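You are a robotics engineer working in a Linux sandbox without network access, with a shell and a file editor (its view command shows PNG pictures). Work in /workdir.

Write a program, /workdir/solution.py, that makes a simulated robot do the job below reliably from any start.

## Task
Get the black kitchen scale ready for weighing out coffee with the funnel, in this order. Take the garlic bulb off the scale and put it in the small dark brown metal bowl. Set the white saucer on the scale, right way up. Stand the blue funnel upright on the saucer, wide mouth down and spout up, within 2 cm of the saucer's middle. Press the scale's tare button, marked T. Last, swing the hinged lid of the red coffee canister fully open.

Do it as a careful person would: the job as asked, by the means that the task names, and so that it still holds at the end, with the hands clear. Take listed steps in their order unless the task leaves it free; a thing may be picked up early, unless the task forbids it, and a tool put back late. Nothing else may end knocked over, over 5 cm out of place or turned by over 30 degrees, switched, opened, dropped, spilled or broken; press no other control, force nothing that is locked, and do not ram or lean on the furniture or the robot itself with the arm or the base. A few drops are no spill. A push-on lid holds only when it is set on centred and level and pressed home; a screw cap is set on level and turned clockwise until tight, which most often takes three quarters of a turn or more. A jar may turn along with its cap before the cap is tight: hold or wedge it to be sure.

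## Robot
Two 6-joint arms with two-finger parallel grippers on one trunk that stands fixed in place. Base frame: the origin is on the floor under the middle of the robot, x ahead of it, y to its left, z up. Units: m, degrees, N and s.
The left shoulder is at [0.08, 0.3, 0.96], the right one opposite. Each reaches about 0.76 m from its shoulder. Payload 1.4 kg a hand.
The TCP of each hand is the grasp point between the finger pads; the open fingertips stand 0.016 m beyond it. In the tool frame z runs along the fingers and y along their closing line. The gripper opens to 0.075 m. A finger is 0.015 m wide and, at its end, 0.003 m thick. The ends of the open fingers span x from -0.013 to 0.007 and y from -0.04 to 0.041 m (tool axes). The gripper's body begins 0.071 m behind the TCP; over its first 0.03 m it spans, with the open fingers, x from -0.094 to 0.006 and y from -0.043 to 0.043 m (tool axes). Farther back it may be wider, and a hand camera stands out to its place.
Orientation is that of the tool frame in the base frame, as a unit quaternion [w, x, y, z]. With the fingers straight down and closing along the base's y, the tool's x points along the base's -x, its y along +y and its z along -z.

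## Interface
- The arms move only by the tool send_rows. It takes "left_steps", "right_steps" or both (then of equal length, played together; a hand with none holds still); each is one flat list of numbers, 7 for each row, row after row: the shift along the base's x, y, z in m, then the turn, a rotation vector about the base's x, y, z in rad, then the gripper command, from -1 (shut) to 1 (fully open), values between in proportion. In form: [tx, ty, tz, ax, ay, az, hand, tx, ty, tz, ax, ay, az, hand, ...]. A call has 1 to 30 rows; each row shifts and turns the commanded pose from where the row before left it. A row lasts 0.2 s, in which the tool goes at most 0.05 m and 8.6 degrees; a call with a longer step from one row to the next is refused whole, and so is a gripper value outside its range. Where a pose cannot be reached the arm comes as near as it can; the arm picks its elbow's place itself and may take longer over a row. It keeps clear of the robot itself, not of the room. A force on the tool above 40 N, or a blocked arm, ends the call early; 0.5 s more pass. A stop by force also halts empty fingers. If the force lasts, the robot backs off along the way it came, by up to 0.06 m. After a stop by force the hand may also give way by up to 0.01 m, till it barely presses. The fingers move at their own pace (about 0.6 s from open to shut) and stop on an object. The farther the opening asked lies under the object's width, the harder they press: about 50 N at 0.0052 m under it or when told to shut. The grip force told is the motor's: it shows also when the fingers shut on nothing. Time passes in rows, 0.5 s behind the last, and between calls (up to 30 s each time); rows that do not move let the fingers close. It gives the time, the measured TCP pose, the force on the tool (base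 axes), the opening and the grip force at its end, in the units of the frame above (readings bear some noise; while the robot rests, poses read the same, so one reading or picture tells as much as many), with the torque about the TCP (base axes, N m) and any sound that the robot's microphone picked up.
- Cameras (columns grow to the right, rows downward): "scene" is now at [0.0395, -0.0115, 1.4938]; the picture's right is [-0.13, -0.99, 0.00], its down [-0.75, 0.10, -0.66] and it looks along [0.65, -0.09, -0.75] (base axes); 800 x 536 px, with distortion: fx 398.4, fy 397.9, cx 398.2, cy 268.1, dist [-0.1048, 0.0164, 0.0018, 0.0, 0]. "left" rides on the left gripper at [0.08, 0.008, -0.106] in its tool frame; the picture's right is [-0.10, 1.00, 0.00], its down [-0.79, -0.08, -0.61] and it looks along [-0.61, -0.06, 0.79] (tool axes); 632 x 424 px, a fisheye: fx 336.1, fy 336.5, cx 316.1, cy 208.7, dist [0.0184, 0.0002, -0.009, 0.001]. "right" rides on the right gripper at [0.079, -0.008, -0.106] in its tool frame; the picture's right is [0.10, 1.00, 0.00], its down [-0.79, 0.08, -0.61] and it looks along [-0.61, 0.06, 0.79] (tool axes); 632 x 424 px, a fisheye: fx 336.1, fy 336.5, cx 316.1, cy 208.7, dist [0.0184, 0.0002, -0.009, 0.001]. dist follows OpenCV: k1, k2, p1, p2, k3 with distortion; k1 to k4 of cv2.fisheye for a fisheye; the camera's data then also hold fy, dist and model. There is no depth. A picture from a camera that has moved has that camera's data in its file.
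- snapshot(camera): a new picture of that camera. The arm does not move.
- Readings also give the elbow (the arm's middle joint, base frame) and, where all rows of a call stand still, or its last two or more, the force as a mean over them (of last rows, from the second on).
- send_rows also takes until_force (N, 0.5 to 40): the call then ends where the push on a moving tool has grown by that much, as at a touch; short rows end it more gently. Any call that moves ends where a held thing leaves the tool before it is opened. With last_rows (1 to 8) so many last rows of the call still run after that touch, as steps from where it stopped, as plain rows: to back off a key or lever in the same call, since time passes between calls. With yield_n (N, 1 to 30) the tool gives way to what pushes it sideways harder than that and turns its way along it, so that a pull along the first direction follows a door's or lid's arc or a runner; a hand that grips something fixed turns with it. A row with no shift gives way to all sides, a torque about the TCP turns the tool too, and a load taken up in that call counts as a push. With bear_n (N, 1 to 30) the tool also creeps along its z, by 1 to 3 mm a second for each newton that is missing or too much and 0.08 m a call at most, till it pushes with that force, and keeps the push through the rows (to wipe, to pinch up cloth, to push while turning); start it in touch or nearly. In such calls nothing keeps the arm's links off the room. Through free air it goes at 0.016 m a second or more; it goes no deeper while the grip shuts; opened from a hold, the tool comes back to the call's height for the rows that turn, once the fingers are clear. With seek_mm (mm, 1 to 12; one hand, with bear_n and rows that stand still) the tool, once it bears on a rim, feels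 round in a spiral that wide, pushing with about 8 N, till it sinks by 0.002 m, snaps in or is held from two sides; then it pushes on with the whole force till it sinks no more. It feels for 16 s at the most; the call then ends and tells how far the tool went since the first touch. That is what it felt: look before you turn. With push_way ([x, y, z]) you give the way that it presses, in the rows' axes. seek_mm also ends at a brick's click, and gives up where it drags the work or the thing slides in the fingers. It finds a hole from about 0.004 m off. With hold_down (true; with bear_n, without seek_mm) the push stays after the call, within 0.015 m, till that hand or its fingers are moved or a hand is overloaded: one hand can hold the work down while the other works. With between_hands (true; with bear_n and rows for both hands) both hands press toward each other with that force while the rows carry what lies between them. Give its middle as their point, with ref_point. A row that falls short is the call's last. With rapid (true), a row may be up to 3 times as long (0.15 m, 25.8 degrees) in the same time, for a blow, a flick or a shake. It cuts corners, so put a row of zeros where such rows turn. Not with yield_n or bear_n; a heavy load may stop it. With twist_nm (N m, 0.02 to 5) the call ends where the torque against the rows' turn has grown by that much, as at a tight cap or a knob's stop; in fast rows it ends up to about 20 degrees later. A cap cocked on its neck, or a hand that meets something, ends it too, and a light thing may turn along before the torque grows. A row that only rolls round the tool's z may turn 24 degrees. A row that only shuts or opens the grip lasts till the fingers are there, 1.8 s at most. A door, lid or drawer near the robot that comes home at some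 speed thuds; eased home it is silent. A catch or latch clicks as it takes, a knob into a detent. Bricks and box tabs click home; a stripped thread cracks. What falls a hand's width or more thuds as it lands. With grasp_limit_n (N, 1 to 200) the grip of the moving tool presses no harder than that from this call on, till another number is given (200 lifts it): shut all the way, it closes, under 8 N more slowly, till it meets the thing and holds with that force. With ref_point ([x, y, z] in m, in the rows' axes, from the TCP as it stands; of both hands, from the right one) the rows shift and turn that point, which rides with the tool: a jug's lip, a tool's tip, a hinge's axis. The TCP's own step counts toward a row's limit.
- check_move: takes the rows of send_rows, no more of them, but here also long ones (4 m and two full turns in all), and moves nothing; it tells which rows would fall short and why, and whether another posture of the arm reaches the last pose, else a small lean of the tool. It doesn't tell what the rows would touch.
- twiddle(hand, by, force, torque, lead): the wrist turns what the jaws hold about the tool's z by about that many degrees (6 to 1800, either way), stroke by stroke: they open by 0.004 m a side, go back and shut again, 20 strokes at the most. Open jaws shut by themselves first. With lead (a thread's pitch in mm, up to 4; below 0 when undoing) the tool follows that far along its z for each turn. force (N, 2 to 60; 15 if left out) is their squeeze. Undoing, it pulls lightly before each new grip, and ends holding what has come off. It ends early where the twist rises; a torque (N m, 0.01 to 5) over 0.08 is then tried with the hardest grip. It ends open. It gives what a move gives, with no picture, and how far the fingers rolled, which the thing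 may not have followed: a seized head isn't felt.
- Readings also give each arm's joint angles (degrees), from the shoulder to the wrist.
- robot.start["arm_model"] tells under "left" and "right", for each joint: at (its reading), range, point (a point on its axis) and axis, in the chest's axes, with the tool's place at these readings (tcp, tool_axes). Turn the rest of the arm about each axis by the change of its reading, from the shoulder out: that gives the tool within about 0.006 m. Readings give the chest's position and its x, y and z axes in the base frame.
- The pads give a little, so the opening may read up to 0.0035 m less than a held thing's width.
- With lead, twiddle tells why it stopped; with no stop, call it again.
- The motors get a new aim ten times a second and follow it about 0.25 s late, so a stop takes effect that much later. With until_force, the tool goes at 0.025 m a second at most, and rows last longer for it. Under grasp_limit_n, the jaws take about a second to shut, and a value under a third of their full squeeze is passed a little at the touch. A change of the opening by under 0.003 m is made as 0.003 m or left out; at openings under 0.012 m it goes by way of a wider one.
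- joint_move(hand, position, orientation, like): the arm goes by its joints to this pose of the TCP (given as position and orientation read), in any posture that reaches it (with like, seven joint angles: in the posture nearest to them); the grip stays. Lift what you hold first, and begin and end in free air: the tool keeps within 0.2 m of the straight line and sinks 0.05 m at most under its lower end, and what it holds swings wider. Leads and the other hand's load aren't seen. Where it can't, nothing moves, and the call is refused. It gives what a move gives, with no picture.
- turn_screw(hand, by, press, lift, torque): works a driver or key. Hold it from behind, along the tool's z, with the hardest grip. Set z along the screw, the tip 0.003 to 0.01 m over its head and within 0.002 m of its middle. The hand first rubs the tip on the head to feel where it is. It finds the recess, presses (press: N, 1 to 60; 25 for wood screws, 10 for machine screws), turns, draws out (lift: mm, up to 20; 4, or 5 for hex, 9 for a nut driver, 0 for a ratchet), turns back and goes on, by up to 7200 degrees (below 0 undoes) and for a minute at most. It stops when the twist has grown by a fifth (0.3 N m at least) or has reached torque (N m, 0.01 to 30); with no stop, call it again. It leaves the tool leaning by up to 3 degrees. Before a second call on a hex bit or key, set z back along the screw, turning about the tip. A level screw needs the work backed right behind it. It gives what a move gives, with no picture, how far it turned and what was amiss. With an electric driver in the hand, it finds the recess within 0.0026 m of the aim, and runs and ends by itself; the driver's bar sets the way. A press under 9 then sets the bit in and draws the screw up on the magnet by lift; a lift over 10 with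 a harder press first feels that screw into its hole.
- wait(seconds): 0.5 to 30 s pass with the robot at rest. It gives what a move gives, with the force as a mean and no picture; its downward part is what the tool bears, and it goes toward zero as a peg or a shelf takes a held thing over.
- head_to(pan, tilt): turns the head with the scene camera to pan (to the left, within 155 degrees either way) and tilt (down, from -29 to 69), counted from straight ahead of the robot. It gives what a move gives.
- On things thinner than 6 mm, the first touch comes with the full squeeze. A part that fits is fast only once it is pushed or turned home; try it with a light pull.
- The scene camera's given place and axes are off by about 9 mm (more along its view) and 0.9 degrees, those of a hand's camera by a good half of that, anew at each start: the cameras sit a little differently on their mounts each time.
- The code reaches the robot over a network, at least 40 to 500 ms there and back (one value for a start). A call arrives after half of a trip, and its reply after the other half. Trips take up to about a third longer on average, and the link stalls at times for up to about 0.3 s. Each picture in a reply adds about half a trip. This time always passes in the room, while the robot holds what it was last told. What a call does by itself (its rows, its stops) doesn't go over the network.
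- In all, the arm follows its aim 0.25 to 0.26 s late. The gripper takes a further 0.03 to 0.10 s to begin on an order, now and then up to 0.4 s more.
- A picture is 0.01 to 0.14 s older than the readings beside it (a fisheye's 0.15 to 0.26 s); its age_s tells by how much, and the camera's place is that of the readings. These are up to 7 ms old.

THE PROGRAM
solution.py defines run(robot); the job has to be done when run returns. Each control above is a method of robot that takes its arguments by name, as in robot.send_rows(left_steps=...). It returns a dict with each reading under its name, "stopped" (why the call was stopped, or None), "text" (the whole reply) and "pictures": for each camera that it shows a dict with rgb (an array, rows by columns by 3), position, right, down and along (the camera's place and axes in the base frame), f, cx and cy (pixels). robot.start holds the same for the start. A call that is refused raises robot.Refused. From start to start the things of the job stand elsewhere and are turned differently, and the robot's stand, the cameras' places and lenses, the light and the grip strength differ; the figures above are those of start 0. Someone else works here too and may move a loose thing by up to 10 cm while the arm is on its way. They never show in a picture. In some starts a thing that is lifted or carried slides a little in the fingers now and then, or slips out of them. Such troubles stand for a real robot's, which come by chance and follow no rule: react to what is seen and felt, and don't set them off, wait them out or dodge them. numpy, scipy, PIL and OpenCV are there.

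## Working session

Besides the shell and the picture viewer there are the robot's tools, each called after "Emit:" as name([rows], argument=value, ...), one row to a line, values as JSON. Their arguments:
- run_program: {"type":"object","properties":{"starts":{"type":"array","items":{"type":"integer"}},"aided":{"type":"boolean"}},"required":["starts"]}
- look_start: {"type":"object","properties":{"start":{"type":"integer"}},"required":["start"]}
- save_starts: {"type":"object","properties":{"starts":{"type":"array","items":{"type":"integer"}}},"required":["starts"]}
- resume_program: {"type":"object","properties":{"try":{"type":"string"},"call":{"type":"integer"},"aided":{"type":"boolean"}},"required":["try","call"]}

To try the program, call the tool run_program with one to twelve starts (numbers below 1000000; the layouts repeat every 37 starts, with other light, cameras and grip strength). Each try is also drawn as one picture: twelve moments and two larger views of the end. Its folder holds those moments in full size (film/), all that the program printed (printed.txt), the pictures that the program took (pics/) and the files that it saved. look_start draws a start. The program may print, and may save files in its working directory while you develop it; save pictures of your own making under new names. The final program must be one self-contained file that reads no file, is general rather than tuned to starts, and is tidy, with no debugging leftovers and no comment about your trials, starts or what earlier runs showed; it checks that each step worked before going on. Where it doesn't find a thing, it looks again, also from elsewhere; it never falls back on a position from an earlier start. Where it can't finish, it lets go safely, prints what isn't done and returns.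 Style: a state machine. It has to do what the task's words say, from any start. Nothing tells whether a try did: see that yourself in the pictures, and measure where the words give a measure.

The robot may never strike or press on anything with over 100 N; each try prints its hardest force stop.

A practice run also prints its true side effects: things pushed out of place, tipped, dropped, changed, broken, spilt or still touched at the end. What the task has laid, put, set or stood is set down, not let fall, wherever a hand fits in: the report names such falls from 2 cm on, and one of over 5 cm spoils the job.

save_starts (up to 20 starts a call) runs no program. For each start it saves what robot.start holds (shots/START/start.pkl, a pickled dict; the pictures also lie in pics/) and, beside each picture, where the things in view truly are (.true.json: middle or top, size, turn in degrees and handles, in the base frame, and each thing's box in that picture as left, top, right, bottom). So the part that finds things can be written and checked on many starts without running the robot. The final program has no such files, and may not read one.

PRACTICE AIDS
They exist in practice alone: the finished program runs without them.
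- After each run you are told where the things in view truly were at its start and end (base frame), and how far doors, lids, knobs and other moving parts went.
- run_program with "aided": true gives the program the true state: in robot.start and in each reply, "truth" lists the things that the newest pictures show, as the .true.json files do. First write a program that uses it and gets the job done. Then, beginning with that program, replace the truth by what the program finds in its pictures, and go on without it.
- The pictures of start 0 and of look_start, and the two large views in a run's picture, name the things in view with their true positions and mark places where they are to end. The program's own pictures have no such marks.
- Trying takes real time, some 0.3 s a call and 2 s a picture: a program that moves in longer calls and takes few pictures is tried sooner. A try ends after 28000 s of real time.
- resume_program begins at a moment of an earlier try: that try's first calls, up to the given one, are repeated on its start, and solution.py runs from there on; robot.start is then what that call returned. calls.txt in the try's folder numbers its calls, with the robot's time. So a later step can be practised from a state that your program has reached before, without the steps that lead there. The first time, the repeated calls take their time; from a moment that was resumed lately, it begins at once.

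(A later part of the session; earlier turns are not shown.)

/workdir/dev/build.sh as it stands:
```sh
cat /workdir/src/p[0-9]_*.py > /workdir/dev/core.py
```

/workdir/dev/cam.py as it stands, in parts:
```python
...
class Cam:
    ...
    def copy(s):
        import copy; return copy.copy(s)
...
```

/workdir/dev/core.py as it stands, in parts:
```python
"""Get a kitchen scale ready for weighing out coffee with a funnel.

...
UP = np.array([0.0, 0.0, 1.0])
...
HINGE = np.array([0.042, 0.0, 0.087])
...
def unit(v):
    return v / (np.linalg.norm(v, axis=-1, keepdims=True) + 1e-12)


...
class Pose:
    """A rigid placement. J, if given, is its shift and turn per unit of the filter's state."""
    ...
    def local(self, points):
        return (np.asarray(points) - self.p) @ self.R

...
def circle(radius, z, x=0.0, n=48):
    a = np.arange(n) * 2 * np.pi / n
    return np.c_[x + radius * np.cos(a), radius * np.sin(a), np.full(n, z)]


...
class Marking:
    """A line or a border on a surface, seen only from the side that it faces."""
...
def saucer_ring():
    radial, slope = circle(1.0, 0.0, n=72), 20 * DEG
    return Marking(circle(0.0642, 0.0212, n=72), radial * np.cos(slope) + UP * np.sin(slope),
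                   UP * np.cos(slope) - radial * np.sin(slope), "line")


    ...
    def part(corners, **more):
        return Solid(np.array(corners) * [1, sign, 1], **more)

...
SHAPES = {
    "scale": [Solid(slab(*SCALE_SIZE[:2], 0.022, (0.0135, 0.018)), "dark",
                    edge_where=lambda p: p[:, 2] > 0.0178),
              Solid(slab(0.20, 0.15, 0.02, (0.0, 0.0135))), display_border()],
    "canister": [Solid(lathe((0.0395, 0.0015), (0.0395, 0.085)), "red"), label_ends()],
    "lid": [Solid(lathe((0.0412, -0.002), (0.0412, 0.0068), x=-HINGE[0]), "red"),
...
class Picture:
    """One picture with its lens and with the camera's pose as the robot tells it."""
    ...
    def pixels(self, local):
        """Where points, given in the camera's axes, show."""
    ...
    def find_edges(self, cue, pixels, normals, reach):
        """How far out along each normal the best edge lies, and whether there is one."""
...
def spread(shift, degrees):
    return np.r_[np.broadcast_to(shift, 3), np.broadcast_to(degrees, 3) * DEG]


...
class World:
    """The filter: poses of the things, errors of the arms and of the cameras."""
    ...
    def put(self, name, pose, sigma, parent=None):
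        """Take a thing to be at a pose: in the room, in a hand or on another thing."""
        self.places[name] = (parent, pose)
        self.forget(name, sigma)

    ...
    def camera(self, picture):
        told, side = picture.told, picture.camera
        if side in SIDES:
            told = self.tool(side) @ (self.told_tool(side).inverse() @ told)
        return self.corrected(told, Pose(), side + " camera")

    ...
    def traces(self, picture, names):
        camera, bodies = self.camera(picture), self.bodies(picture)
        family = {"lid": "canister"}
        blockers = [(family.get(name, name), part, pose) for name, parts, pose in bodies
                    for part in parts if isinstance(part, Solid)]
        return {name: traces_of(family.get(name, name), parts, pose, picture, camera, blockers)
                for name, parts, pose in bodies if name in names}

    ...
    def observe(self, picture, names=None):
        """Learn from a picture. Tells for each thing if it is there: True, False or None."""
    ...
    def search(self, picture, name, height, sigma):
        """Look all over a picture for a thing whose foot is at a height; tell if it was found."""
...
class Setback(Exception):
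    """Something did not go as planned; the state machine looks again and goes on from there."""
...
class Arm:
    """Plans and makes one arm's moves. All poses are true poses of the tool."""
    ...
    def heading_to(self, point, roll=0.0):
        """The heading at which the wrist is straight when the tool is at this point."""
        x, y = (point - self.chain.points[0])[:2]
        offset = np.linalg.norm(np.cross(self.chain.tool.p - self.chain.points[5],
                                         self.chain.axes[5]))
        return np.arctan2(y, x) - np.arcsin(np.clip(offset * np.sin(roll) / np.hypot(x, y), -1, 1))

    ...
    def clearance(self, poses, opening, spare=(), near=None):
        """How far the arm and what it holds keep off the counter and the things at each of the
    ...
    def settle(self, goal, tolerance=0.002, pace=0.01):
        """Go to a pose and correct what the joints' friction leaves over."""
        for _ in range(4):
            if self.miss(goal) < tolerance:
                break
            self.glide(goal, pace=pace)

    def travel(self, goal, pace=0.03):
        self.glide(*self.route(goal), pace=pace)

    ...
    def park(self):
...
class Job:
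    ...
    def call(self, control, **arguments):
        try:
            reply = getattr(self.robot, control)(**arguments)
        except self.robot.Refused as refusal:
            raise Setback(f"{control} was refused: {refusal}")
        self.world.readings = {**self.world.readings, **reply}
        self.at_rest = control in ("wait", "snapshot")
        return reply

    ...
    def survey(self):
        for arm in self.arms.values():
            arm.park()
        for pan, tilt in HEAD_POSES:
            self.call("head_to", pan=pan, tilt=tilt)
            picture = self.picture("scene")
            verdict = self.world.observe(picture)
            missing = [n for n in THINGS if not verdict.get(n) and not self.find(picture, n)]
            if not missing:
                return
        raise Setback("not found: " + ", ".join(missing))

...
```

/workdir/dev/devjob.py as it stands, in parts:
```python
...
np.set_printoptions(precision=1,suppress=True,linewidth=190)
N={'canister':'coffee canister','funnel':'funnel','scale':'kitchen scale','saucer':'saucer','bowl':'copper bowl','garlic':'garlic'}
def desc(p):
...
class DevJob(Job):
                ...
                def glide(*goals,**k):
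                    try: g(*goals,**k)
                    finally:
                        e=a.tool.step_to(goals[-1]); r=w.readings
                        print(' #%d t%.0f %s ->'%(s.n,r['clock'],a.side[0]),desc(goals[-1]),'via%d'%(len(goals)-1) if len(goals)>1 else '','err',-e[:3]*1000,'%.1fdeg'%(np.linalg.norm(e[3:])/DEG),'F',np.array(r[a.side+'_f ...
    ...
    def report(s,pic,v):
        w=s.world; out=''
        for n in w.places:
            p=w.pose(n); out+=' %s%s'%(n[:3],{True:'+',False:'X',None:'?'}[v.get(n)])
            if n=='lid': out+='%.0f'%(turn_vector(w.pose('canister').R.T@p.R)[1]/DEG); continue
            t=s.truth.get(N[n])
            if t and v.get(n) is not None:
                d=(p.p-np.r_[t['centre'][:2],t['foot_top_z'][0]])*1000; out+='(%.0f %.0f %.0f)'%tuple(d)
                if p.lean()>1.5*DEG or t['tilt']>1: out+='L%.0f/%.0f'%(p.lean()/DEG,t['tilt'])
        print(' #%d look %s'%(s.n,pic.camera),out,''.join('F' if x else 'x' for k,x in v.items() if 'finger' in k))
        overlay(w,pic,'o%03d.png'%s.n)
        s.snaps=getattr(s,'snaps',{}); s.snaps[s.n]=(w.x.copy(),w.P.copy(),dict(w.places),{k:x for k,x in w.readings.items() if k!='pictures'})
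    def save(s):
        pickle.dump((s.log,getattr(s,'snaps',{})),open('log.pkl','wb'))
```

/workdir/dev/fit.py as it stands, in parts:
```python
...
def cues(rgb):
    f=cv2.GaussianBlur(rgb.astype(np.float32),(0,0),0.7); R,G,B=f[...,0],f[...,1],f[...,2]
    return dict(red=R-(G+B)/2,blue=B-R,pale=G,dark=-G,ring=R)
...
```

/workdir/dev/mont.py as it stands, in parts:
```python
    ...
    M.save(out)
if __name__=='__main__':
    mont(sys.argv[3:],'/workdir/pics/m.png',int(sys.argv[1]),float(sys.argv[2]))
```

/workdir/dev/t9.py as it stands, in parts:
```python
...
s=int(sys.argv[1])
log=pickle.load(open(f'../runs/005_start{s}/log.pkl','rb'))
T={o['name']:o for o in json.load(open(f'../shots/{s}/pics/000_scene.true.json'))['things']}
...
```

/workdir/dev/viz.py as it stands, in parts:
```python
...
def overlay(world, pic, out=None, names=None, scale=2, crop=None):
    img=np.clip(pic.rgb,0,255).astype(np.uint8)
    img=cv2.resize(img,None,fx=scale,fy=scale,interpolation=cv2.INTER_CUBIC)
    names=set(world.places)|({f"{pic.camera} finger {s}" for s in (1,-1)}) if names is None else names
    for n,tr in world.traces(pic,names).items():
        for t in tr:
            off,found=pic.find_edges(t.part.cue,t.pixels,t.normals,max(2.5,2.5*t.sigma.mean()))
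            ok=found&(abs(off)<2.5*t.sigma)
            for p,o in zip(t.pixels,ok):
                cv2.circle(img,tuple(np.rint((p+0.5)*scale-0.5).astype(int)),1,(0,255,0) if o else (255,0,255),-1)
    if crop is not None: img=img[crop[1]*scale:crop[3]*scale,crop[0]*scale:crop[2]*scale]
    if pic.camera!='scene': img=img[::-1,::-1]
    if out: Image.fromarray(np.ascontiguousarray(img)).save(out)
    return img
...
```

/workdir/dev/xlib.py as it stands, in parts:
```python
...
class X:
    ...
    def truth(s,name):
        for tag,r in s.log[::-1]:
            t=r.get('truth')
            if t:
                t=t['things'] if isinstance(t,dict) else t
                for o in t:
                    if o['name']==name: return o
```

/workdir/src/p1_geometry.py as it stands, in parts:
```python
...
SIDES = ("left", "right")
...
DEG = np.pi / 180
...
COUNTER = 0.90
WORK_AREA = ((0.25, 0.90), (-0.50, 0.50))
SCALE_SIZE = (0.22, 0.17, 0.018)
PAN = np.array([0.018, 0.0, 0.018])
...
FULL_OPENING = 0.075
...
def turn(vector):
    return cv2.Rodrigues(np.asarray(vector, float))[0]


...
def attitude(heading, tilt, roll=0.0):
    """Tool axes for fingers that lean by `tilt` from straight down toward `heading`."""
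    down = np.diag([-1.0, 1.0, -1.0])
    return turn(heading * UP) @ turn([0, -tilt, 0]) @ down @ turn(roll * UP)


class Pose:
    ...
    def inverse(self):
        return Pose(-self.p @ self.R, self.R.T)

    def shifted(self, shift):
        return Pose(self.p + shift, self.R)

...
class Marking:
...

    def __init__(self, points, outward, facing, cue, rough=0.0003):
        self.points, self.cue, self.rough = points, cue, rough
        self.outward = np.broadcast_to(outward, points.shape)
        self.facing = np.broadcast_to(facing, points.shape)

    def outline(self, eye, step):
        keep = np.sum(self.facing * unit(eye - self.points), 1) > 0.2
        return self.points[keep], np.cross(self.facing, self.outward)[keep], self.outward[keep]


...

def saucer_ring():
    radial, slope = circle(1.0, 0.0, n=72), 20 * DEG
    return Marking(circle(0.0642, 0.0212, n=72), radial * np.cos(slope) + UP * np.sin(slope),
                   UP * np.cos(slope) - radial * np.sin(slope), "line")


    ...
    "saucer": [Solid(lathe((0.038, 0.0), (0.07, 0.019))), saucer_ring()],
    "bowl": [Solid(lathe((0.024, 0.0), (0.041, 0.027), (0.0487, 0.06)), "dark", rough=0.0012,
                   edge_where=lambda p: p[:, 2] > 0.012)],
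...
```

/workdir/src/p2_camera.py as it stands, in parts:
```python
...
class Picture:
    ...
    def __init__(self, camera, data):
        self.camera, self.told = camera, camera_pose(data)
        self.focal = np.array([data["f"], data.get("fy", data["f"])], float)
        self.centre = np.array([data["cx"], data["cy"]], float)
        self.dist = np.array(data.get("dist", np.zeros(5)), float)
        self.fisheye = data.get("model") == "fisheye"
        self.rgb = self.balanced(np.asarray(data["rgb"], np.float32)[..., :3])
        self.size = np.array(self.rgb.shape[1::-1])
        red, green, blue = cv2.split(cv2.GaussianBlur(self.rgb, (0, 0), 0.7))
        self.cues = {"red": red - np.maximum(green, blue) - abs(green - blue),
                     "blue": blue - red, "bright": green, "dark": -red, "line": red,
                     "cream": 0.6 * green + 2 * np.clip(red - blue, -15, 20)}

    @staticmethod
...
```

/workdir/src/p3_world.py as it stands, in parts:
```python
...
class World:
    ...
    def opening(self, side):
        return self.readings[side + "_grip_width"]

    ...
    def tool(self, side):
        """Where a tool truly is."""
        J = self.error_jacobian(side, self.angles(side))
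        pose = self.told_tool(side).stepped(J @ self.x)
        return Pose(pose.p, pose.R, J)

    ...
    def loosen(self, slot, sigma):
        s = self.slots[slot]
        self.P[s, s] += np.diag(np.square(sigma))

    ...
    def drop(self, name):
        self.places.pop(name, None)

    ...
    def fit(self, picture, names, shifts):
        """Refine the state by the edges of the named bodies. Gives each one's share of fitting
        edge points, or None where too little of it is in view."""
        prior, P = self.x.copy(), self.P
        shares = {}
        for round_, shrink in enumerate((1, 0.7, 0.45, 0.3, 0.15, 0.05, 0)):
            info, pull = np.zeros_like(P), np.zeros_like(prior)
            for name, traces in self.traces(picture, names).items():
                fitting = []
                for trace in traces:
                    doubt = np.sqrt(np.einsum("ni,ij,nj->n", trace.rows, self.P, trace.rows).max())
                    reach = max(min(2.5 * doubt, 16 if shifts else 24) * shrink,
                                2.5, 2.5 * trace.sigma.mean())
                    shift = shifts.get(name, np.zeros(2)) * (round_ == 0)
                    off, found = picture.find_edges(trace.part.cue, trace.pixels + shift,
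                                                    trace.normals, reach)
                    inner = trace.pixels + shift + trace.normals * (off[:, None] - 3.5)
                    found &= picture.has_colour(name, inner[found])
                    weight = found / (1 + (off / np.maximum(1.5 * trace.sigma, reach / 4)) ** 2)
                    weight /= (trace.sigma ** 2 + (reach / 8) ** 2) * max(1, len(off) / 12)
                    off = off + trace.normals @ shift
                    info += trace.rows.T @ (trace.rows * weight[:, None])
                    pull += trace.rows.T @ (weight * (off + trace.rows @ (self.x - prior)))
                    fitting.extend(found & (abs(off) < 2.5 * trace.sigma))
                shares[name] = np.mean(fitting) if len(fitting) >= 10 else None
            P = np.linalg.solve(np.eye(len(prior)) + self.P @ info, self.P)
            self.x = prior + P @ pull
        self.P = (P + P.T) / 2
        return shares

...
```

View /workdir/pics/m.png

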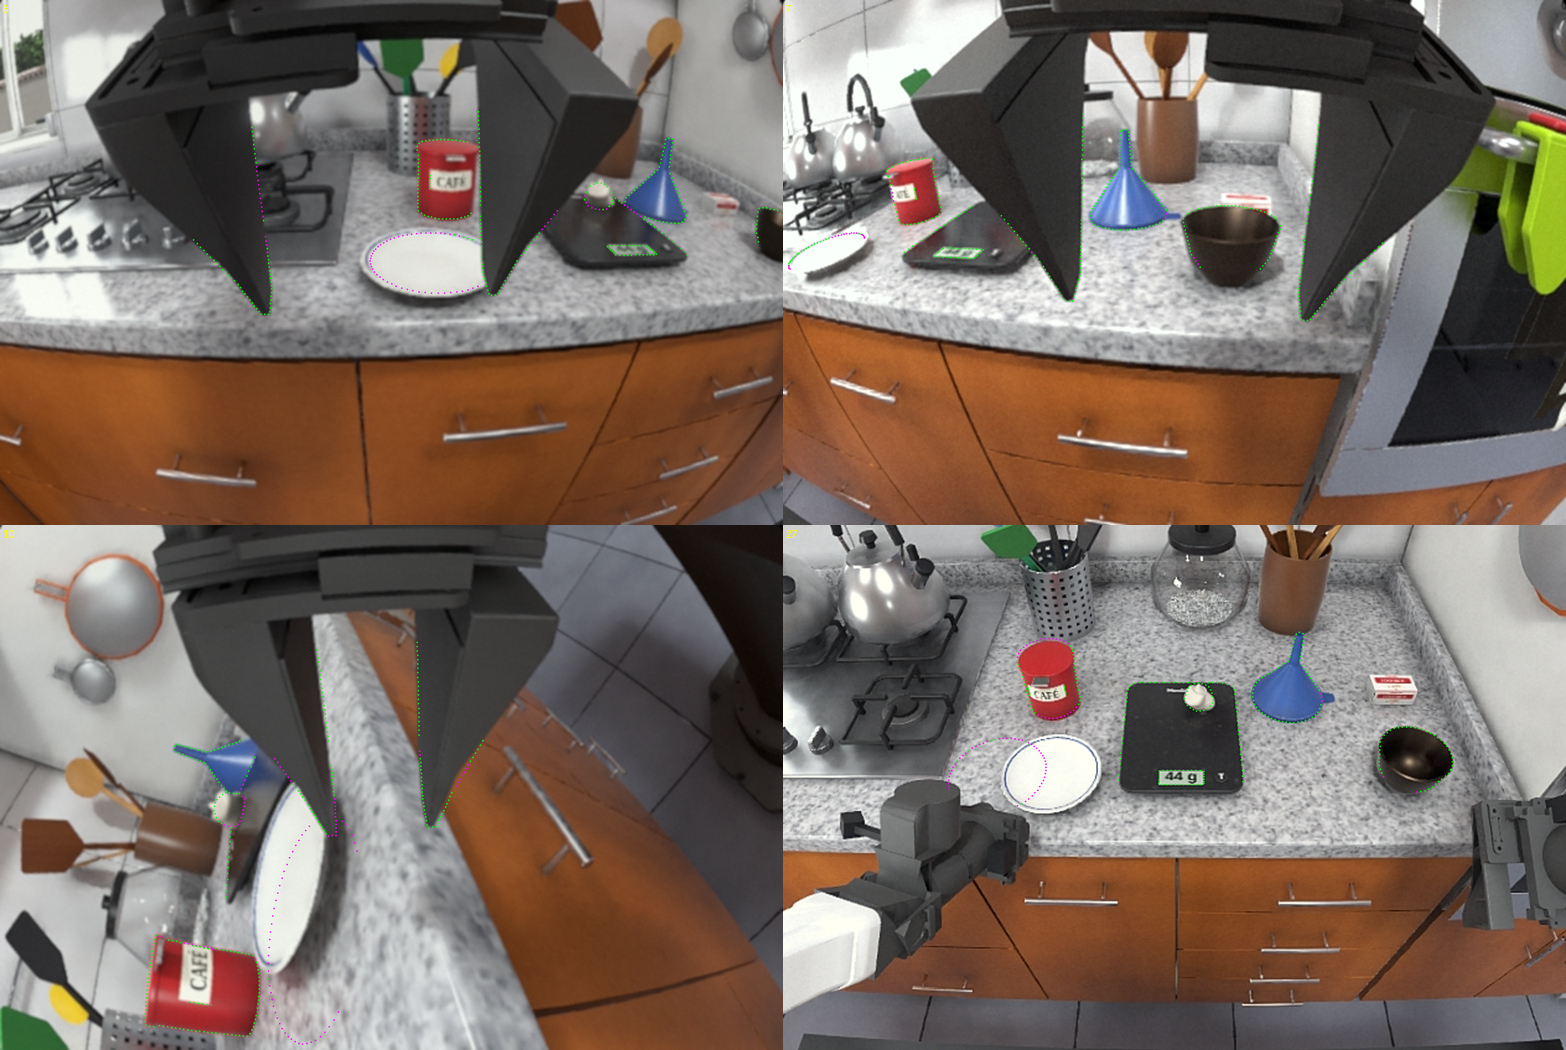

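```bash
cd /workdir; ls runs/008_start1/pics | grep png | tr '\n' ' '; python3 - <<'EOF'
from PIL import Image
d='runs/008_start1/pics/'
def c(f,box,k):
    im=Image.open(d+f).convert('RGB')
    if im.size==(632,424): im=im.rotate(180)
    im=im.crop(box); return im.resize((im.width*k,im.height*k),Image.BICUBIC)
M=Image.new('RGB',(1600,1100))
M.paste(c('006_left.png',(280,100,440,260),5),(0,0))
M.paste(c('020_left.png',(60,130,380,424),2),(800,0))
M.paste(c('027_scene.png',(250,155,350,315),4),(800,460))
M.paste(c('016_left.png',(120,200,320,400),2),(1200,600))
M.paste(c('007_right.png',(0,160,100,230),4),(0,810))
M.save('pics/m.png')
EOF
```

```text
000_left.png 000_right.png 000_scene.png 006_scene.png 007_left.png 009_right.png 013_left.png 020_left.png 025_left.png 029_left.png 033_left.png 034_scene.png Traceback (most recent call last):
  File "<stdin>", line 8, in <module>
  File "<stdin>", line 4, in c
    fp = builtins.open(filename, "rb")
FileNotFoundError: [Errno 2] No such file or directory: 'runs/008_start1/pics/006_left.png'
```

View /workdir/pics/m.png

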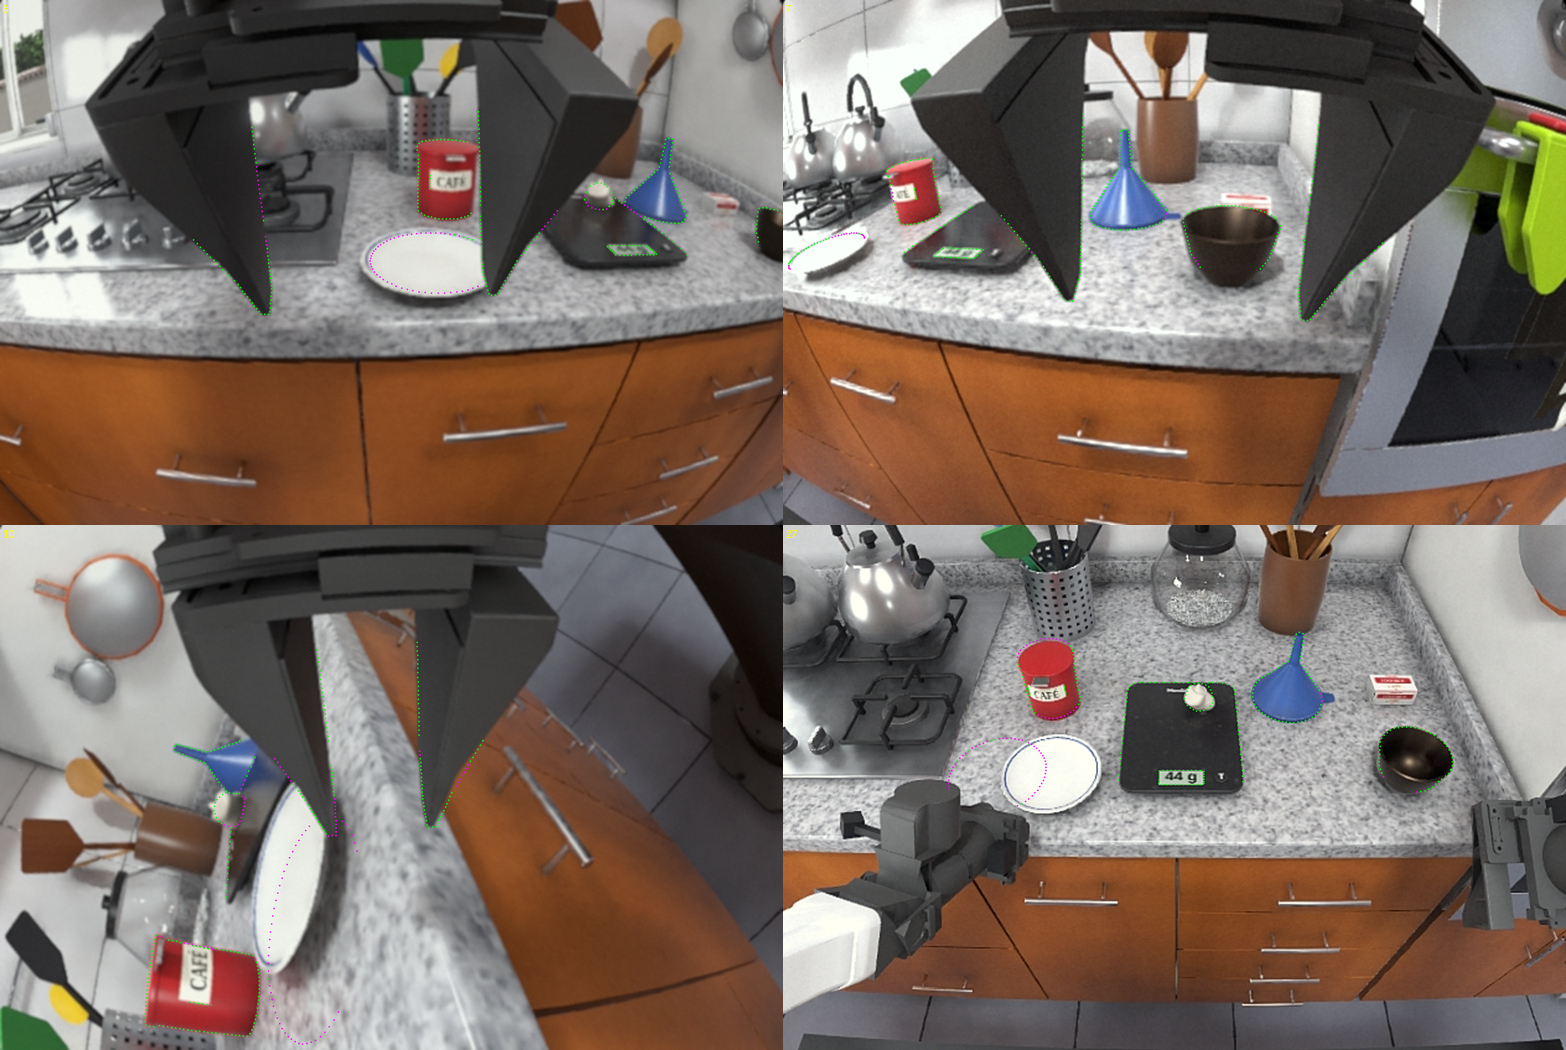

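```bash
cd /workdir; python3 - <<'EOF'
from PIL import Image
d='runs/008_start1/pics/'
def c(f,box,k):
    im=Image.open(d+f).convert('RGB')
    if im.size==(632,424): im=im.rotate(180)
    im=im.crop(box); return im.resize((im.width*k,im.height*k),Image.BICUBIC)
M=Image.new('RGB',(1600,900))
M.paste(c('007_left.png',(280,100,440,260),5),(0,0))
M.paste(c('025_left.png',(60,170,340,424),2),(800,0))
M.paste(c('034_scene.png',(265,160,335,240),5),(800,500))
M.paste(c('020_left.png',(100,200,320,400),2),(1160,500))
M.save('pics/m.png')
EOF
```

```text
(no output)
```

View /workdir/pics/m.png

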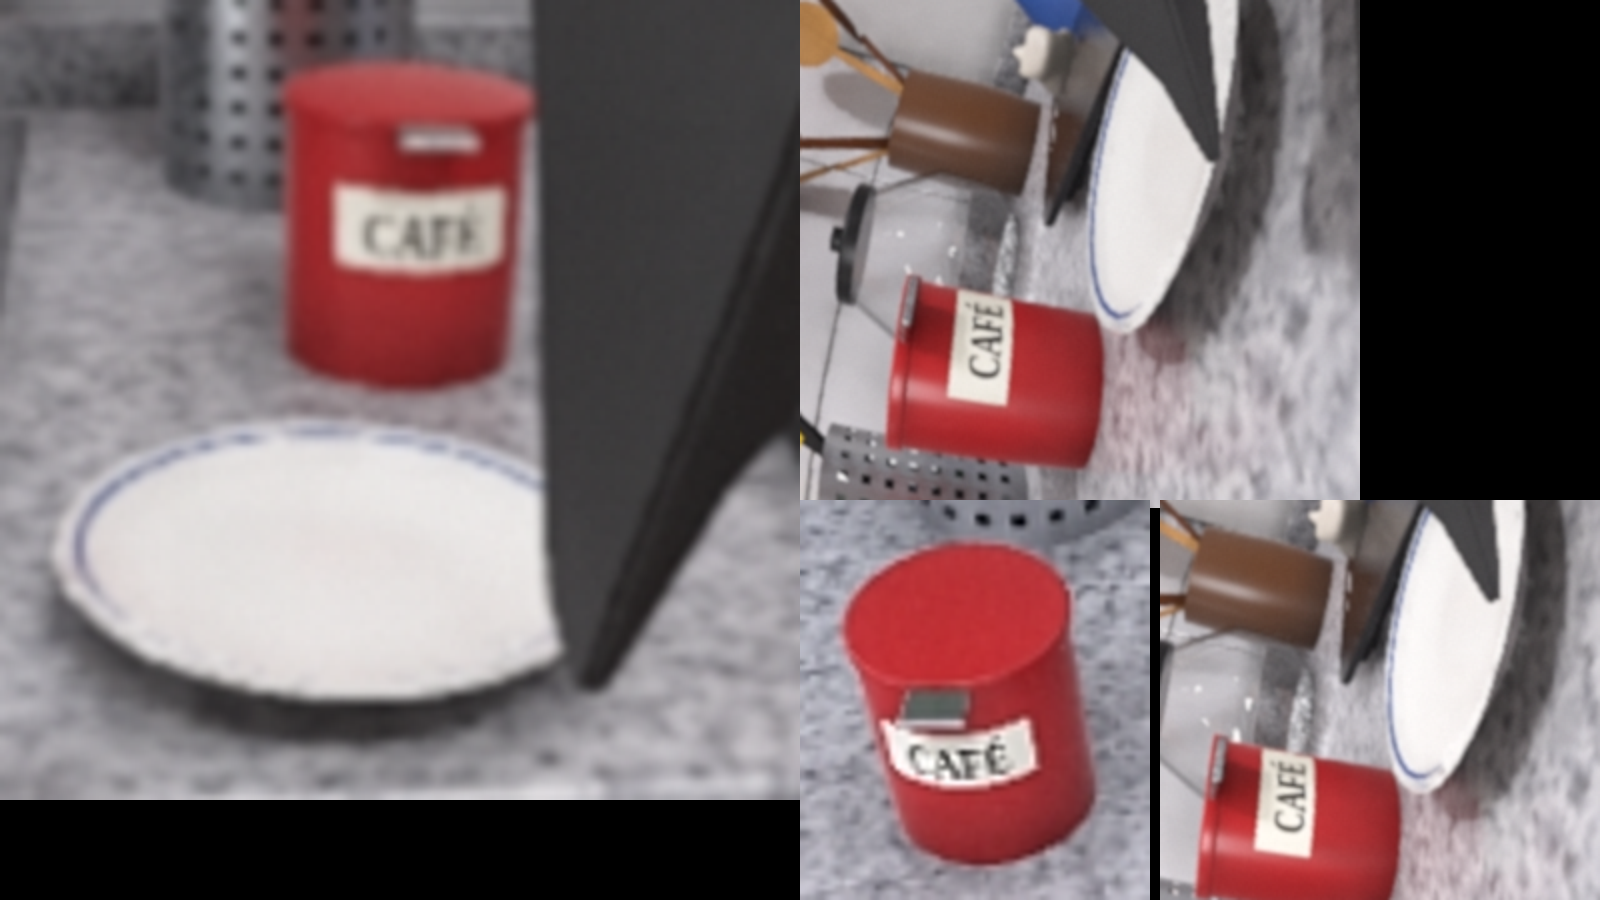

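```bash
cd /workdir/dev; cat > tune.py <<'EOF'
import pickle,json,sys,copy
import core
from core import *
np.set_printoptions(precision=2,suppress=True,linewidth=170)
N={'canister':'coffee canister','funnel':'funnel','scale':'kitchen scale','saucer':'saucer','bowl':'copper bowl','garlic':'garlic'}
def replay005(s):
    log=pickle.load(open(f'../runs/005_start{s}/log.pkl','rb'))
    w=World(log[0][1]); pic=Picture('scene',log[0][1]['pictures']['scene'])
    for n in N: assert w.search(pic,n,0.918 if n=='garlic' else .9,spread([.02,.02,.001],[.3,.3,3 if n in('scale','canister') else 0])),n
    w.put('lid',Pose(HINGE),np.zeros(6),'canister')
    out=[]
    for i,(tag,r) in enumerate(log):
        if tag.startswith('snap'):
            w.readings=r
            for c,d in r['pictures'].items():
                pic=Picture(c,d); v=w.observe(pic); w2=copy.copy(w); w2.x=w.x.copy(); w2.P=w.P.copy(); w2.places=dict(w.places); out.append((w2,pic,v))
    return out
def offsets(data,name,parts,modes,reach=4):
    """least squares of edge offsets on displacement modes(local points)->(n,k,3)"""
    A,b=[],[]; old=SHAPES[name]; SHAPES[name]=parts
    for w,pic,v in data:
        pose,cam=w.pose(name),w.camera(pic)
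        for t in w.traces(pic,{name})[name]:
            if t.part is not parts[0]: continue
            off,found=pic.find_edges(t.part.cue,t.pixels,t.normals,reach)
            M=modes(t.local)
            a=np.stack([np.sum((pic.pixels(cam.local(pose(t.local+1e-3*M[:,k])))-t.pixels)*t.normals,1) for k in range(M.shape[1])],1)
            A.append(a[found]); b.append(off[found]); 
    SHAPES[name]=old
    A=np.vstack(A); b=np.concatenate(b); wt=np.ones(len(b))
    for _ in range(20):
        x=np.linalg.lstsq(A*wt[:,None],b*wt,rcond=None)[0]; r=b-A@x; wt=1/np.sqrt(1+(r/0.5)**2)
    return x,len(b),np.percentile(abs(r),[50,75,90])
def rad(p,x=0): return unit((p-[x,0,0])*[1,1,0])
def rz(p,x=0): return np.stack([rad(p,x),np.tile(UP,(len(p),1))],1)
if __name__=='__main__':
    data=replay005(0)+replay005(1); pickle.dump(data,open('/tmp/data005.pkl','wb'))
EOF
python3 tune.py; cat > t14.py <<'EOF'
from tune import *
data=pickle.load(open('/tmp/data005.pkl','rb'))
for r,z in((.07,.022),):
    m=Marking(circle(r,z,n=72),circle(1,0,n=72),UP,'bright')
    print('saucer edge',offsets(data,'saucer',[m],rz))
    print('saucer edge near/far z',offsets(data,'saucer',[m],lambda p:np.stack([rad(p),UP*(p[:,:1]<0),UP*(p[:,:1]>=0)],1)))
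print('ring',offsets(data,'saucer',[saucer_ring()],rz))
print('lid',offsets(data,'lid',SHAPES['lid'],lambda p:np.stack([rad(p,-.042),UP*(p[:,2:]>.005),0*p+[1,0,0]],1),5))
print('can',offsets(data,'canister',SHAPES['canister'],lambda p:np.stack([rad(p),UP*(p[:,2:]<.005)],1)))
print('bowl',offsets(data,'bowl',SHAPES['bowl'],lambda p:np.stack([rad(p)*(p[:,2:]>.05),rad(p)*(p[:,2:]<=.05)*(p[:,2:]>.022),rad(p)*(p[:,2:]<=.022),UP*(p[:,2:]>.05)],1)))
print('funnel',offsets(data,'funnel',SHAPES['funnel'],lambda p:np.stack([rad(p)*(p[:,2:]>.03),rad(p)*(p[:,2:]<=.03),UP*(p[:,2:]<.001)],1)))
print('scale',offsets(data,'scale',SHAPES['scale'],lambda p:np.stack([np.sign(p)*[1,0,0],np.sign(p)*[0,1,0],0*p+UP],1)))
for n in list(N)+['lid']: print(n,[sum(v.get(n) is k for w,p,v in data) for k in (True,False,None)])
EOF
python3 t14.py
```

```text
saucer edge (array([ 0.51, -1.04]), 3787, array([0.55, 1.29, 3.06]))
saucer edge near/far z (array([ 0.17, -1.61, -0.36]), 3787, array([0.45, 1.1 , 2.97]))
ring (array([0.03, 0.02]), 2963, array([0.13, 0.28, 0.53]))
lid (array([ 0.07, -0.04,  0.02]), 1846, array([0.16, 0.31, 0.52]))
can (array([ 0.06, -0.03]), 3748, array([0.16, 0.31, 0.46]))
bowl (array([0.22, 0.85, 1.61, 0.09]), 2293, array([0.3 , 0.58, 0.99]))
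funnel (array([-0.14,  0.22,  0.29]), 4543, array([0.21, 0.37, 0.57]))
scale (array([ 0.63, -0.29, -0.27]), 3282, array([0.24, 0.46, 0.77]))
canister [83, 0, 7]
funnel [86, 0, 4]
scale [90, 0, 0]
saucer [72, 7, 11]
bowl [58, 3, 29]
garlic [89, 0, 1]
lid [78, 1, 11]
```

```bash
cd /workdir/dev; cat > t15.py <<'EOF'
from tune import *
data=pickle.load(open('/tmp/data005.pkl','rb'))
m=Marking(circle(.0702,.021,n=72),circle(1,0,n=72),UP,'pale')
for k in (0,0.4,0.8,1.2):
    for w,p,v in data:
        r,g,b=cv2.split(cv2.GaussianBlur(p.rgb,(0,0),.7)); p.cues['pale']=b+k*(b-r); p.cues['line']=r-k*(b-r)
    print(k,'edge',offsets(data,'saucer',[m],lambda p:np.stack([rad(p),UP*(p[:,:1]<0),UP*(p[:,:1]>=0)],1)),'ring',offsets(data,'saucer',[saucer_ring()],rz))
EOF
python3 t15.py
```

```text
0 edge (array([-0.06, -0.64,  0.57]), 3813, array([0.44, 1.07, 2.93])) ring (array([0.03, 0.02]), 2963, array([0.13, 0.28, 0.53]))
0.4 edge (array([-0.09, -0.65,  0.64]), 3830, array([0.43, 0.94, 2.63])) ring (array([0.02, 0.03]), 3007, array([0.13, 0.28, 0.53]))
0.8 edge (array([-0.12, -0.67,  0.66]), 3834, array([0.42, 0.88, 2.4 ])) ring (array([0.02, 0.03]), 3041, array([0.13, 0.27, 0.51]))
1.2 edge (array([-0.14, -0.68,  0.62]), 3831, array([0.41, 0.84, 2.16])) ring (array([0.02, 0.04]), 3068, array([0.13, 0.27, 0.5 ]))
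```

```bash
cd /workdir/src; python3 - <<'EOF'
p=open('p1_geometry.py').read()
p=p.replace('''    def __init__(self, points, outward, facing, cue, rough=0.0003):
        self.points, self.cue, self.rough = points, cue, rough
''','''    def __init__(self, points, outward, facing, cue, rough=0.0003, grazing=0.2):
        self.points, self.cue, self.rough, self.grazing = points, cue, rough, grazing
''').replace("1) > 0.2\n","1) > self.grazing\n")
p=p.replace('''def saucer_ring():
    radial, slope = circle(1.0, 0.0, n=72), 20 * DEG
    return Marking(circle(0.0642, 0.0212, n=72), radial * np.cos(slope) + UP * np.sin(slope),
                   UP * np.cos(slope) - radial * np.sin(slope), "line")
''','''def saucer_rings():
    """The saucer's edge and the blue line inside it."""
    radial, slope = circle(1.0, 0.0, n=72), 20 * DEG
    return [Marking(circle(0.0701, 0.021, n=72), radial, UP, "pale", rough=0.001, grazing=0.08),
            Marking(circle(0.0642, 0.0212, n=72), radial * np.cos(slope) + UP * np.sin(slope),
                    UP * np.cos(slope) - radial * np.sin(slope), "line", grazing=0.3)]
''').replace("saucer_ring()],","*saucer_rings()],")
p=p.replace("(0.024, 0.0), (0.041, 0.027), (0.0487, 0.06)","(0.0256, 0.0), (0.0419, 0.027), (0.0489, 0.06)")
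p=p.replace("SCALE_SIZE = (0.22, 0.17, 0.018)","SCALE_SIZE = (0.2205, 0.17, 0.018)")
open('p1_geometry.py','w').write(p)
p=open('p2_camera.py').read()
p=p.replace('''"bright": green, "dark": -red, "line": red,
''','''"bright": green, "dark": -red,
                     "line": 2 * red - blue, "pale": blue + np.clip(blue - red, -10, 100),
''')
open('p2_camera.py','w').write(p)
p=open('p3_world.py').read()
p=p.replace("found & (abs(off) < 2.5 * trace.sigma))","found & (abs(off) < np.maximum(1.5, 2.2 * trace.sigma)))")
open('p3_world.py','w').write(p)
EOF
sed -i 's/ok=found&(abs(off)<2.5\*t.sigma)/ok=found\&(abs(off)<np.maximum(1.5,2.2*t.sigma))/' ../dev/viz.py
cat > p5_job.py <<'EOF'


# ---------------------------------------------------------------- the job

THINGS = ("canister", "funnel", "scale", "saucer", "bowl", "garlic")
HEAD_POSES = ((0, 50), (22, 48), (-22, 48))
SWINGS = np.array([0, 10, -10, 20, -20, 32, -32]) * DEG


def garlic_grasp(R):
    return Pose(0.015 * UP - R @ [0.0, 0.0, 0.007], R)


def funnel_grasp(R):
    return Pose(0.099 * UP - R @ [-0.003, 0.0, 0.002], R)


def saucer_grasp(R):
    ahead = unit(R[:, 2] * [1, 1, 0])
    lower_tip = R @ [0.0, -np.sign(R[2, 1]) * (GRIPS["saucer"].opening / 2 + 0.003), 0.016]
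    return Pose(-0.054 * ahead + 0.0035 * UP - lower_tip, R)


Grip = collections.namedtuple("Grip", "sides grasp tilts rolls opening widths force")
GRIPS = {
    "garlic": Grip(("right", "left"), garlic_grasp, (25, 30, 35, 40, 44, 47, 50, 53, 56, 59), (0,), 0.075, (0.025, 0.06), 14),
    "saucer": Grip(("left", "right"), saucer_grasp, (58, 53, 48), (90, -90), 0.03, (0.001, 0.015), 40),
    "funnel": Grip(("right", "left"), funnel_grasp, (45, 50, 55, 60, 65, 70, 75), (0,), 0.05, (0.006, 0.022), 14),
}


def heading_of(R):
    return np.arctan2(R[1, 2], R[0, 2])


def roll_of(R):
    return np.arctan2(R[2, 1], -R[2, 0])


class Job:
    def __init__(self, robot):
        self.robot, self.world = robot, World(robot.start)
        self.arms = {side: Arm(side, self.world, self.call) for side in SIDES}
        self.at_rest = True

    def call(self, control, **arguments):
        try:
            reply = getattr(self.robot, control)(**arguments)
        except self.robot.Refused as refusal:
            raise Setback(f"{control} was refused: {refusal}")
        self.world.readings = {**self.world.readings, **reply}
        self.at_rest = control in ("wait", "snapshot")
        return reply

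    def picture(self, camera):
        if not self.at_rest:
            self.call("wait", seconds=0.5)
        return Picture(camera, self.call("snapshot", camera=camera)["pictures"][camera])

    def look(self, camera):
        return self.world.observe(self.picture(camera))

    def confirm(self, camera, *names):
        verdict = self.look(camera)
        doubted = [name for name in names if not verdict[name]]
        if doubted:
            second = self.look("scene")
            for name in doubted:
                if not second[name] and False in (verdict[name], second[name]):
                    raise Setback(f"the {name} is not where it was")

    def find(self, picture, name):
        height = COUNTER + (PAN[2] if name == "garlic" else 0)
        yaw = 4 if name in ("scale", "canister") else 0
        found = self.world.search(picture, name, height, spread([0.02, 0.02, 0.001], [0.3, 0.3, yaw]))
        if found and name == "canister":
            self.world.put("lid", Pose(HINGE), np.zeros(6), "canister")
        return found

    def survey(self, things=THINGS):
        for arm in self.arms.values():
            arm.park()
        for pan, tilt in HEAD_POSES:
            self.call("head_to", pan=pan, tilt=tilt)
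            picture = self.picture("scene")
            verdict = self.world.observe(picture)
            missing = [n for n in things if not verdict.get(n) and not self.find(picture, n)]
            if not missing:
                return
        raise Setback("not found: " + ", ".join(missing))

    def attitudes(self, arm, point, tilts, rolls=(0,)):
        options = itertools.product(enumerate(SWINGS), enumerate(tilts), enumerate(rolls))
        for (_, swing), (_, tilt), (_, roll) in sorted(options, key=lambda o: 1.1 * o[0][0] + o[1][0] + 0.5 * o[2][0]):
            yield attitude(arm.heading_to(point, roll * DEG) + swing, tilt * DEG, roll * DEG)

    def target(self, name):
        """Where a thing's foot is to go, and the thing that takes it."""
        support, spot = {"garlic": ("bowl", 0.014 * UP), "saucer": ("scale", PAN - 0.001 * UP),
                         "funnel": ("saucer", 0.017 * UP)}[name]
        return self.world.pose(support)(spot), support

    def setting(self, name, held, R, target):
        thing = Pose(R=R) @ held
        part = SHAPES[name][0]
        middle = thing(part.middle) if name == "garlic" else thing.p
        return Pose(target - np.r_[middle[:2], thing(part.points)[:, 2].min()], R)

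    def plan_setting(self, arm, name, held, R, opening):
        target, support = self.target(name)
        if name == "garlic":
            options = self.attitudes(arm, target, (22, 27, 32, 37))
        else:
            axis = (R @ held.R)[:, 2]
            levelled = [turn(share * np.cross(axis, UP)) @ R for share in (1, 0.6, 0.3, 0)]
            options = (turn((arm.heading_to(target, roll_of(level)) + swing - heading_of(level)) * UP) @ level
                       for level in levelled for swing in SWINGS)
        for option in options:
            pose = self.setting(name, held, option, target)
            spare = [name, support] if name == "garlic" else [name]
            gaps = arm.clearance([pose, pose.shifted(self.hover(name))], opening, spare)
            if gaps is not None and gaps.min() > 0.002:
                return option
        return None

    def hover(self, name):
        return (0.065 if name == "garlic" else 0.02) * UP

    def way_in(self, name, R):
        return unit(-R[:, 2] * [1, 1, 0.6 if name == "saucer" else 1])

    def plan_grasp(self, name):
        grip, thing = GRIPS[name], self.world.pose(name)
        for side in grip.sides:
            arm = self.arms[side]
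            for R in self.attitudes(arm, thing.p, grip.tilts, grip.rolls):
                grasp = grip.grasp(R)
                pose = thing @ grasp
                gaps = arm.clearance([pose, pose.shifted(0.03 * UP), pose.shifted(0.07 * self.way_in(name, R))], grip.opening, [name])
                if gaps is not None and gaps.min() > 0.002 and self.plan_setting(arm, name, grasp.inverse(), R, 0.015) is not None:
                    return arm, grasp
        raise Setback(f"no arm can take the {name}")

    def pick(self, name):
        world, grip = self.world, GRIPS[name]
        arm, grasp = self.plan_grasp(name)
        if arm.opening > 0.06:
            self.look(arm.side)
        arm.opening = grip.opening
        back = self.way_in(name, grasp.R)
        arm.travel((world.pose(name) @ grasp).shifted(0.07 * back))
        for distance in (0.025, 0.0):
            self.confirm(arm.side, name)
            arm.settle((world.pose(name) @ grasp).shifted(distance * back))
        self.confirm(arm.side, name)
        arm.settle(world.pose(name) @ grasp)
        held = arm.tool.inverse() @ world.pose(name)
        arm.grip(0, grip.force)
        world.put(name, held, spread(0.004, 0 if name == "garlic" else 5), arm.side)
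        self.look(arm.side)
        arm.glide(arm.tool.shifted(0.03 * UP), pace=0.01)
        world.loosen(name, spread(0.002, 0 if name == "garlic" else 3))
        self.look(arm.side)
        return arm

    def place(self, arm, name):
        world = self.world
        release = world.opening(arm.side) + 0.012

        def goal(R):
            return self.setting(name, arm.tool.inverse() @ world.pose(name), R, self.target(name)[0])

        R = self.plan_setting(arm, name, arm.tool.inverse() @ world.pose(name), arm.tool.R, release)
        arm.travel(goal(R).shifted(self.hover(name)), pace=0.02)
        world.loosen(name, spread(0.002, 0 if name == "garlic" else 3))
        self.confirm(arm.side, name, self.target(name)[1])
        arm.settle(goal(R).shifted(0.5 * self.hover(name)))
        self.look(arm.side)
        arm.settle(goal(R), pace=0.006)
        self.look(arm.side)
        pose = world.pose(name)
        arm.grip(release)
        world.put(name, Pose(np.r_[pose.p[:2], self.target(name)[0][2]]), spread([0.005, 0.005, 0.002], [2, 2, 0]))
        away = 0.07 * UP if name == "garlic" else 0.06 * self.way_in(name, R)
        arm.glide(arm.tool.shifted(away), pace=0.01)
        self.look(arm.side)
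        arm.opening = FULL_OPENING
EOF
cd ../dev; sh build.sh; python3 - <<'EOF'
p=open('devjob.py').read()
p=p.replace("d=(p.p-np.r_[t['centre'][:2],t['foot_top_z'][0]])*1000;","d=(p.p-np.r_[t['centre'][:2],t['foot_top_z'][0]]-s.gauge())*1000;")
p=p.replace("    def save(s):","""    def gauge(s):
        if 'kitchen scale' in s.truth: s.sc=s.truth['kitchen scale']['centre']
        if 'scale' not in s.world.places or not hasattr(s,'sc'): return 0
        return (s.world.pose('scale').p-s.sc)*[1,1,0]
    def save(s):""")
open('devjob.py','w').write(p)
EOF
cat > ../solution.py <<'EOF'
import sys; sys.path.insert(0,'/workdir/dev')
from devjob import *
def run(robot):
    j=DevJob(robot); w=j.world
    try:
        things=list(THINGS)
        for name in ('garlic','saucer','funnel'):
            for k in range(2):
                try:
                    j.survey(things); print('==',name)
                    arm=j.pick(name); j.place(arm,name); break
                except Setback as e: print('SETBACK',e)
            if name=='garlic': things.remove(name); w.drop(name)
        j.survey(things)
    except Exception: traceback.print_exc(file=sys.stdout)
    j.save()
EOF
```

```text
(no output)
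```

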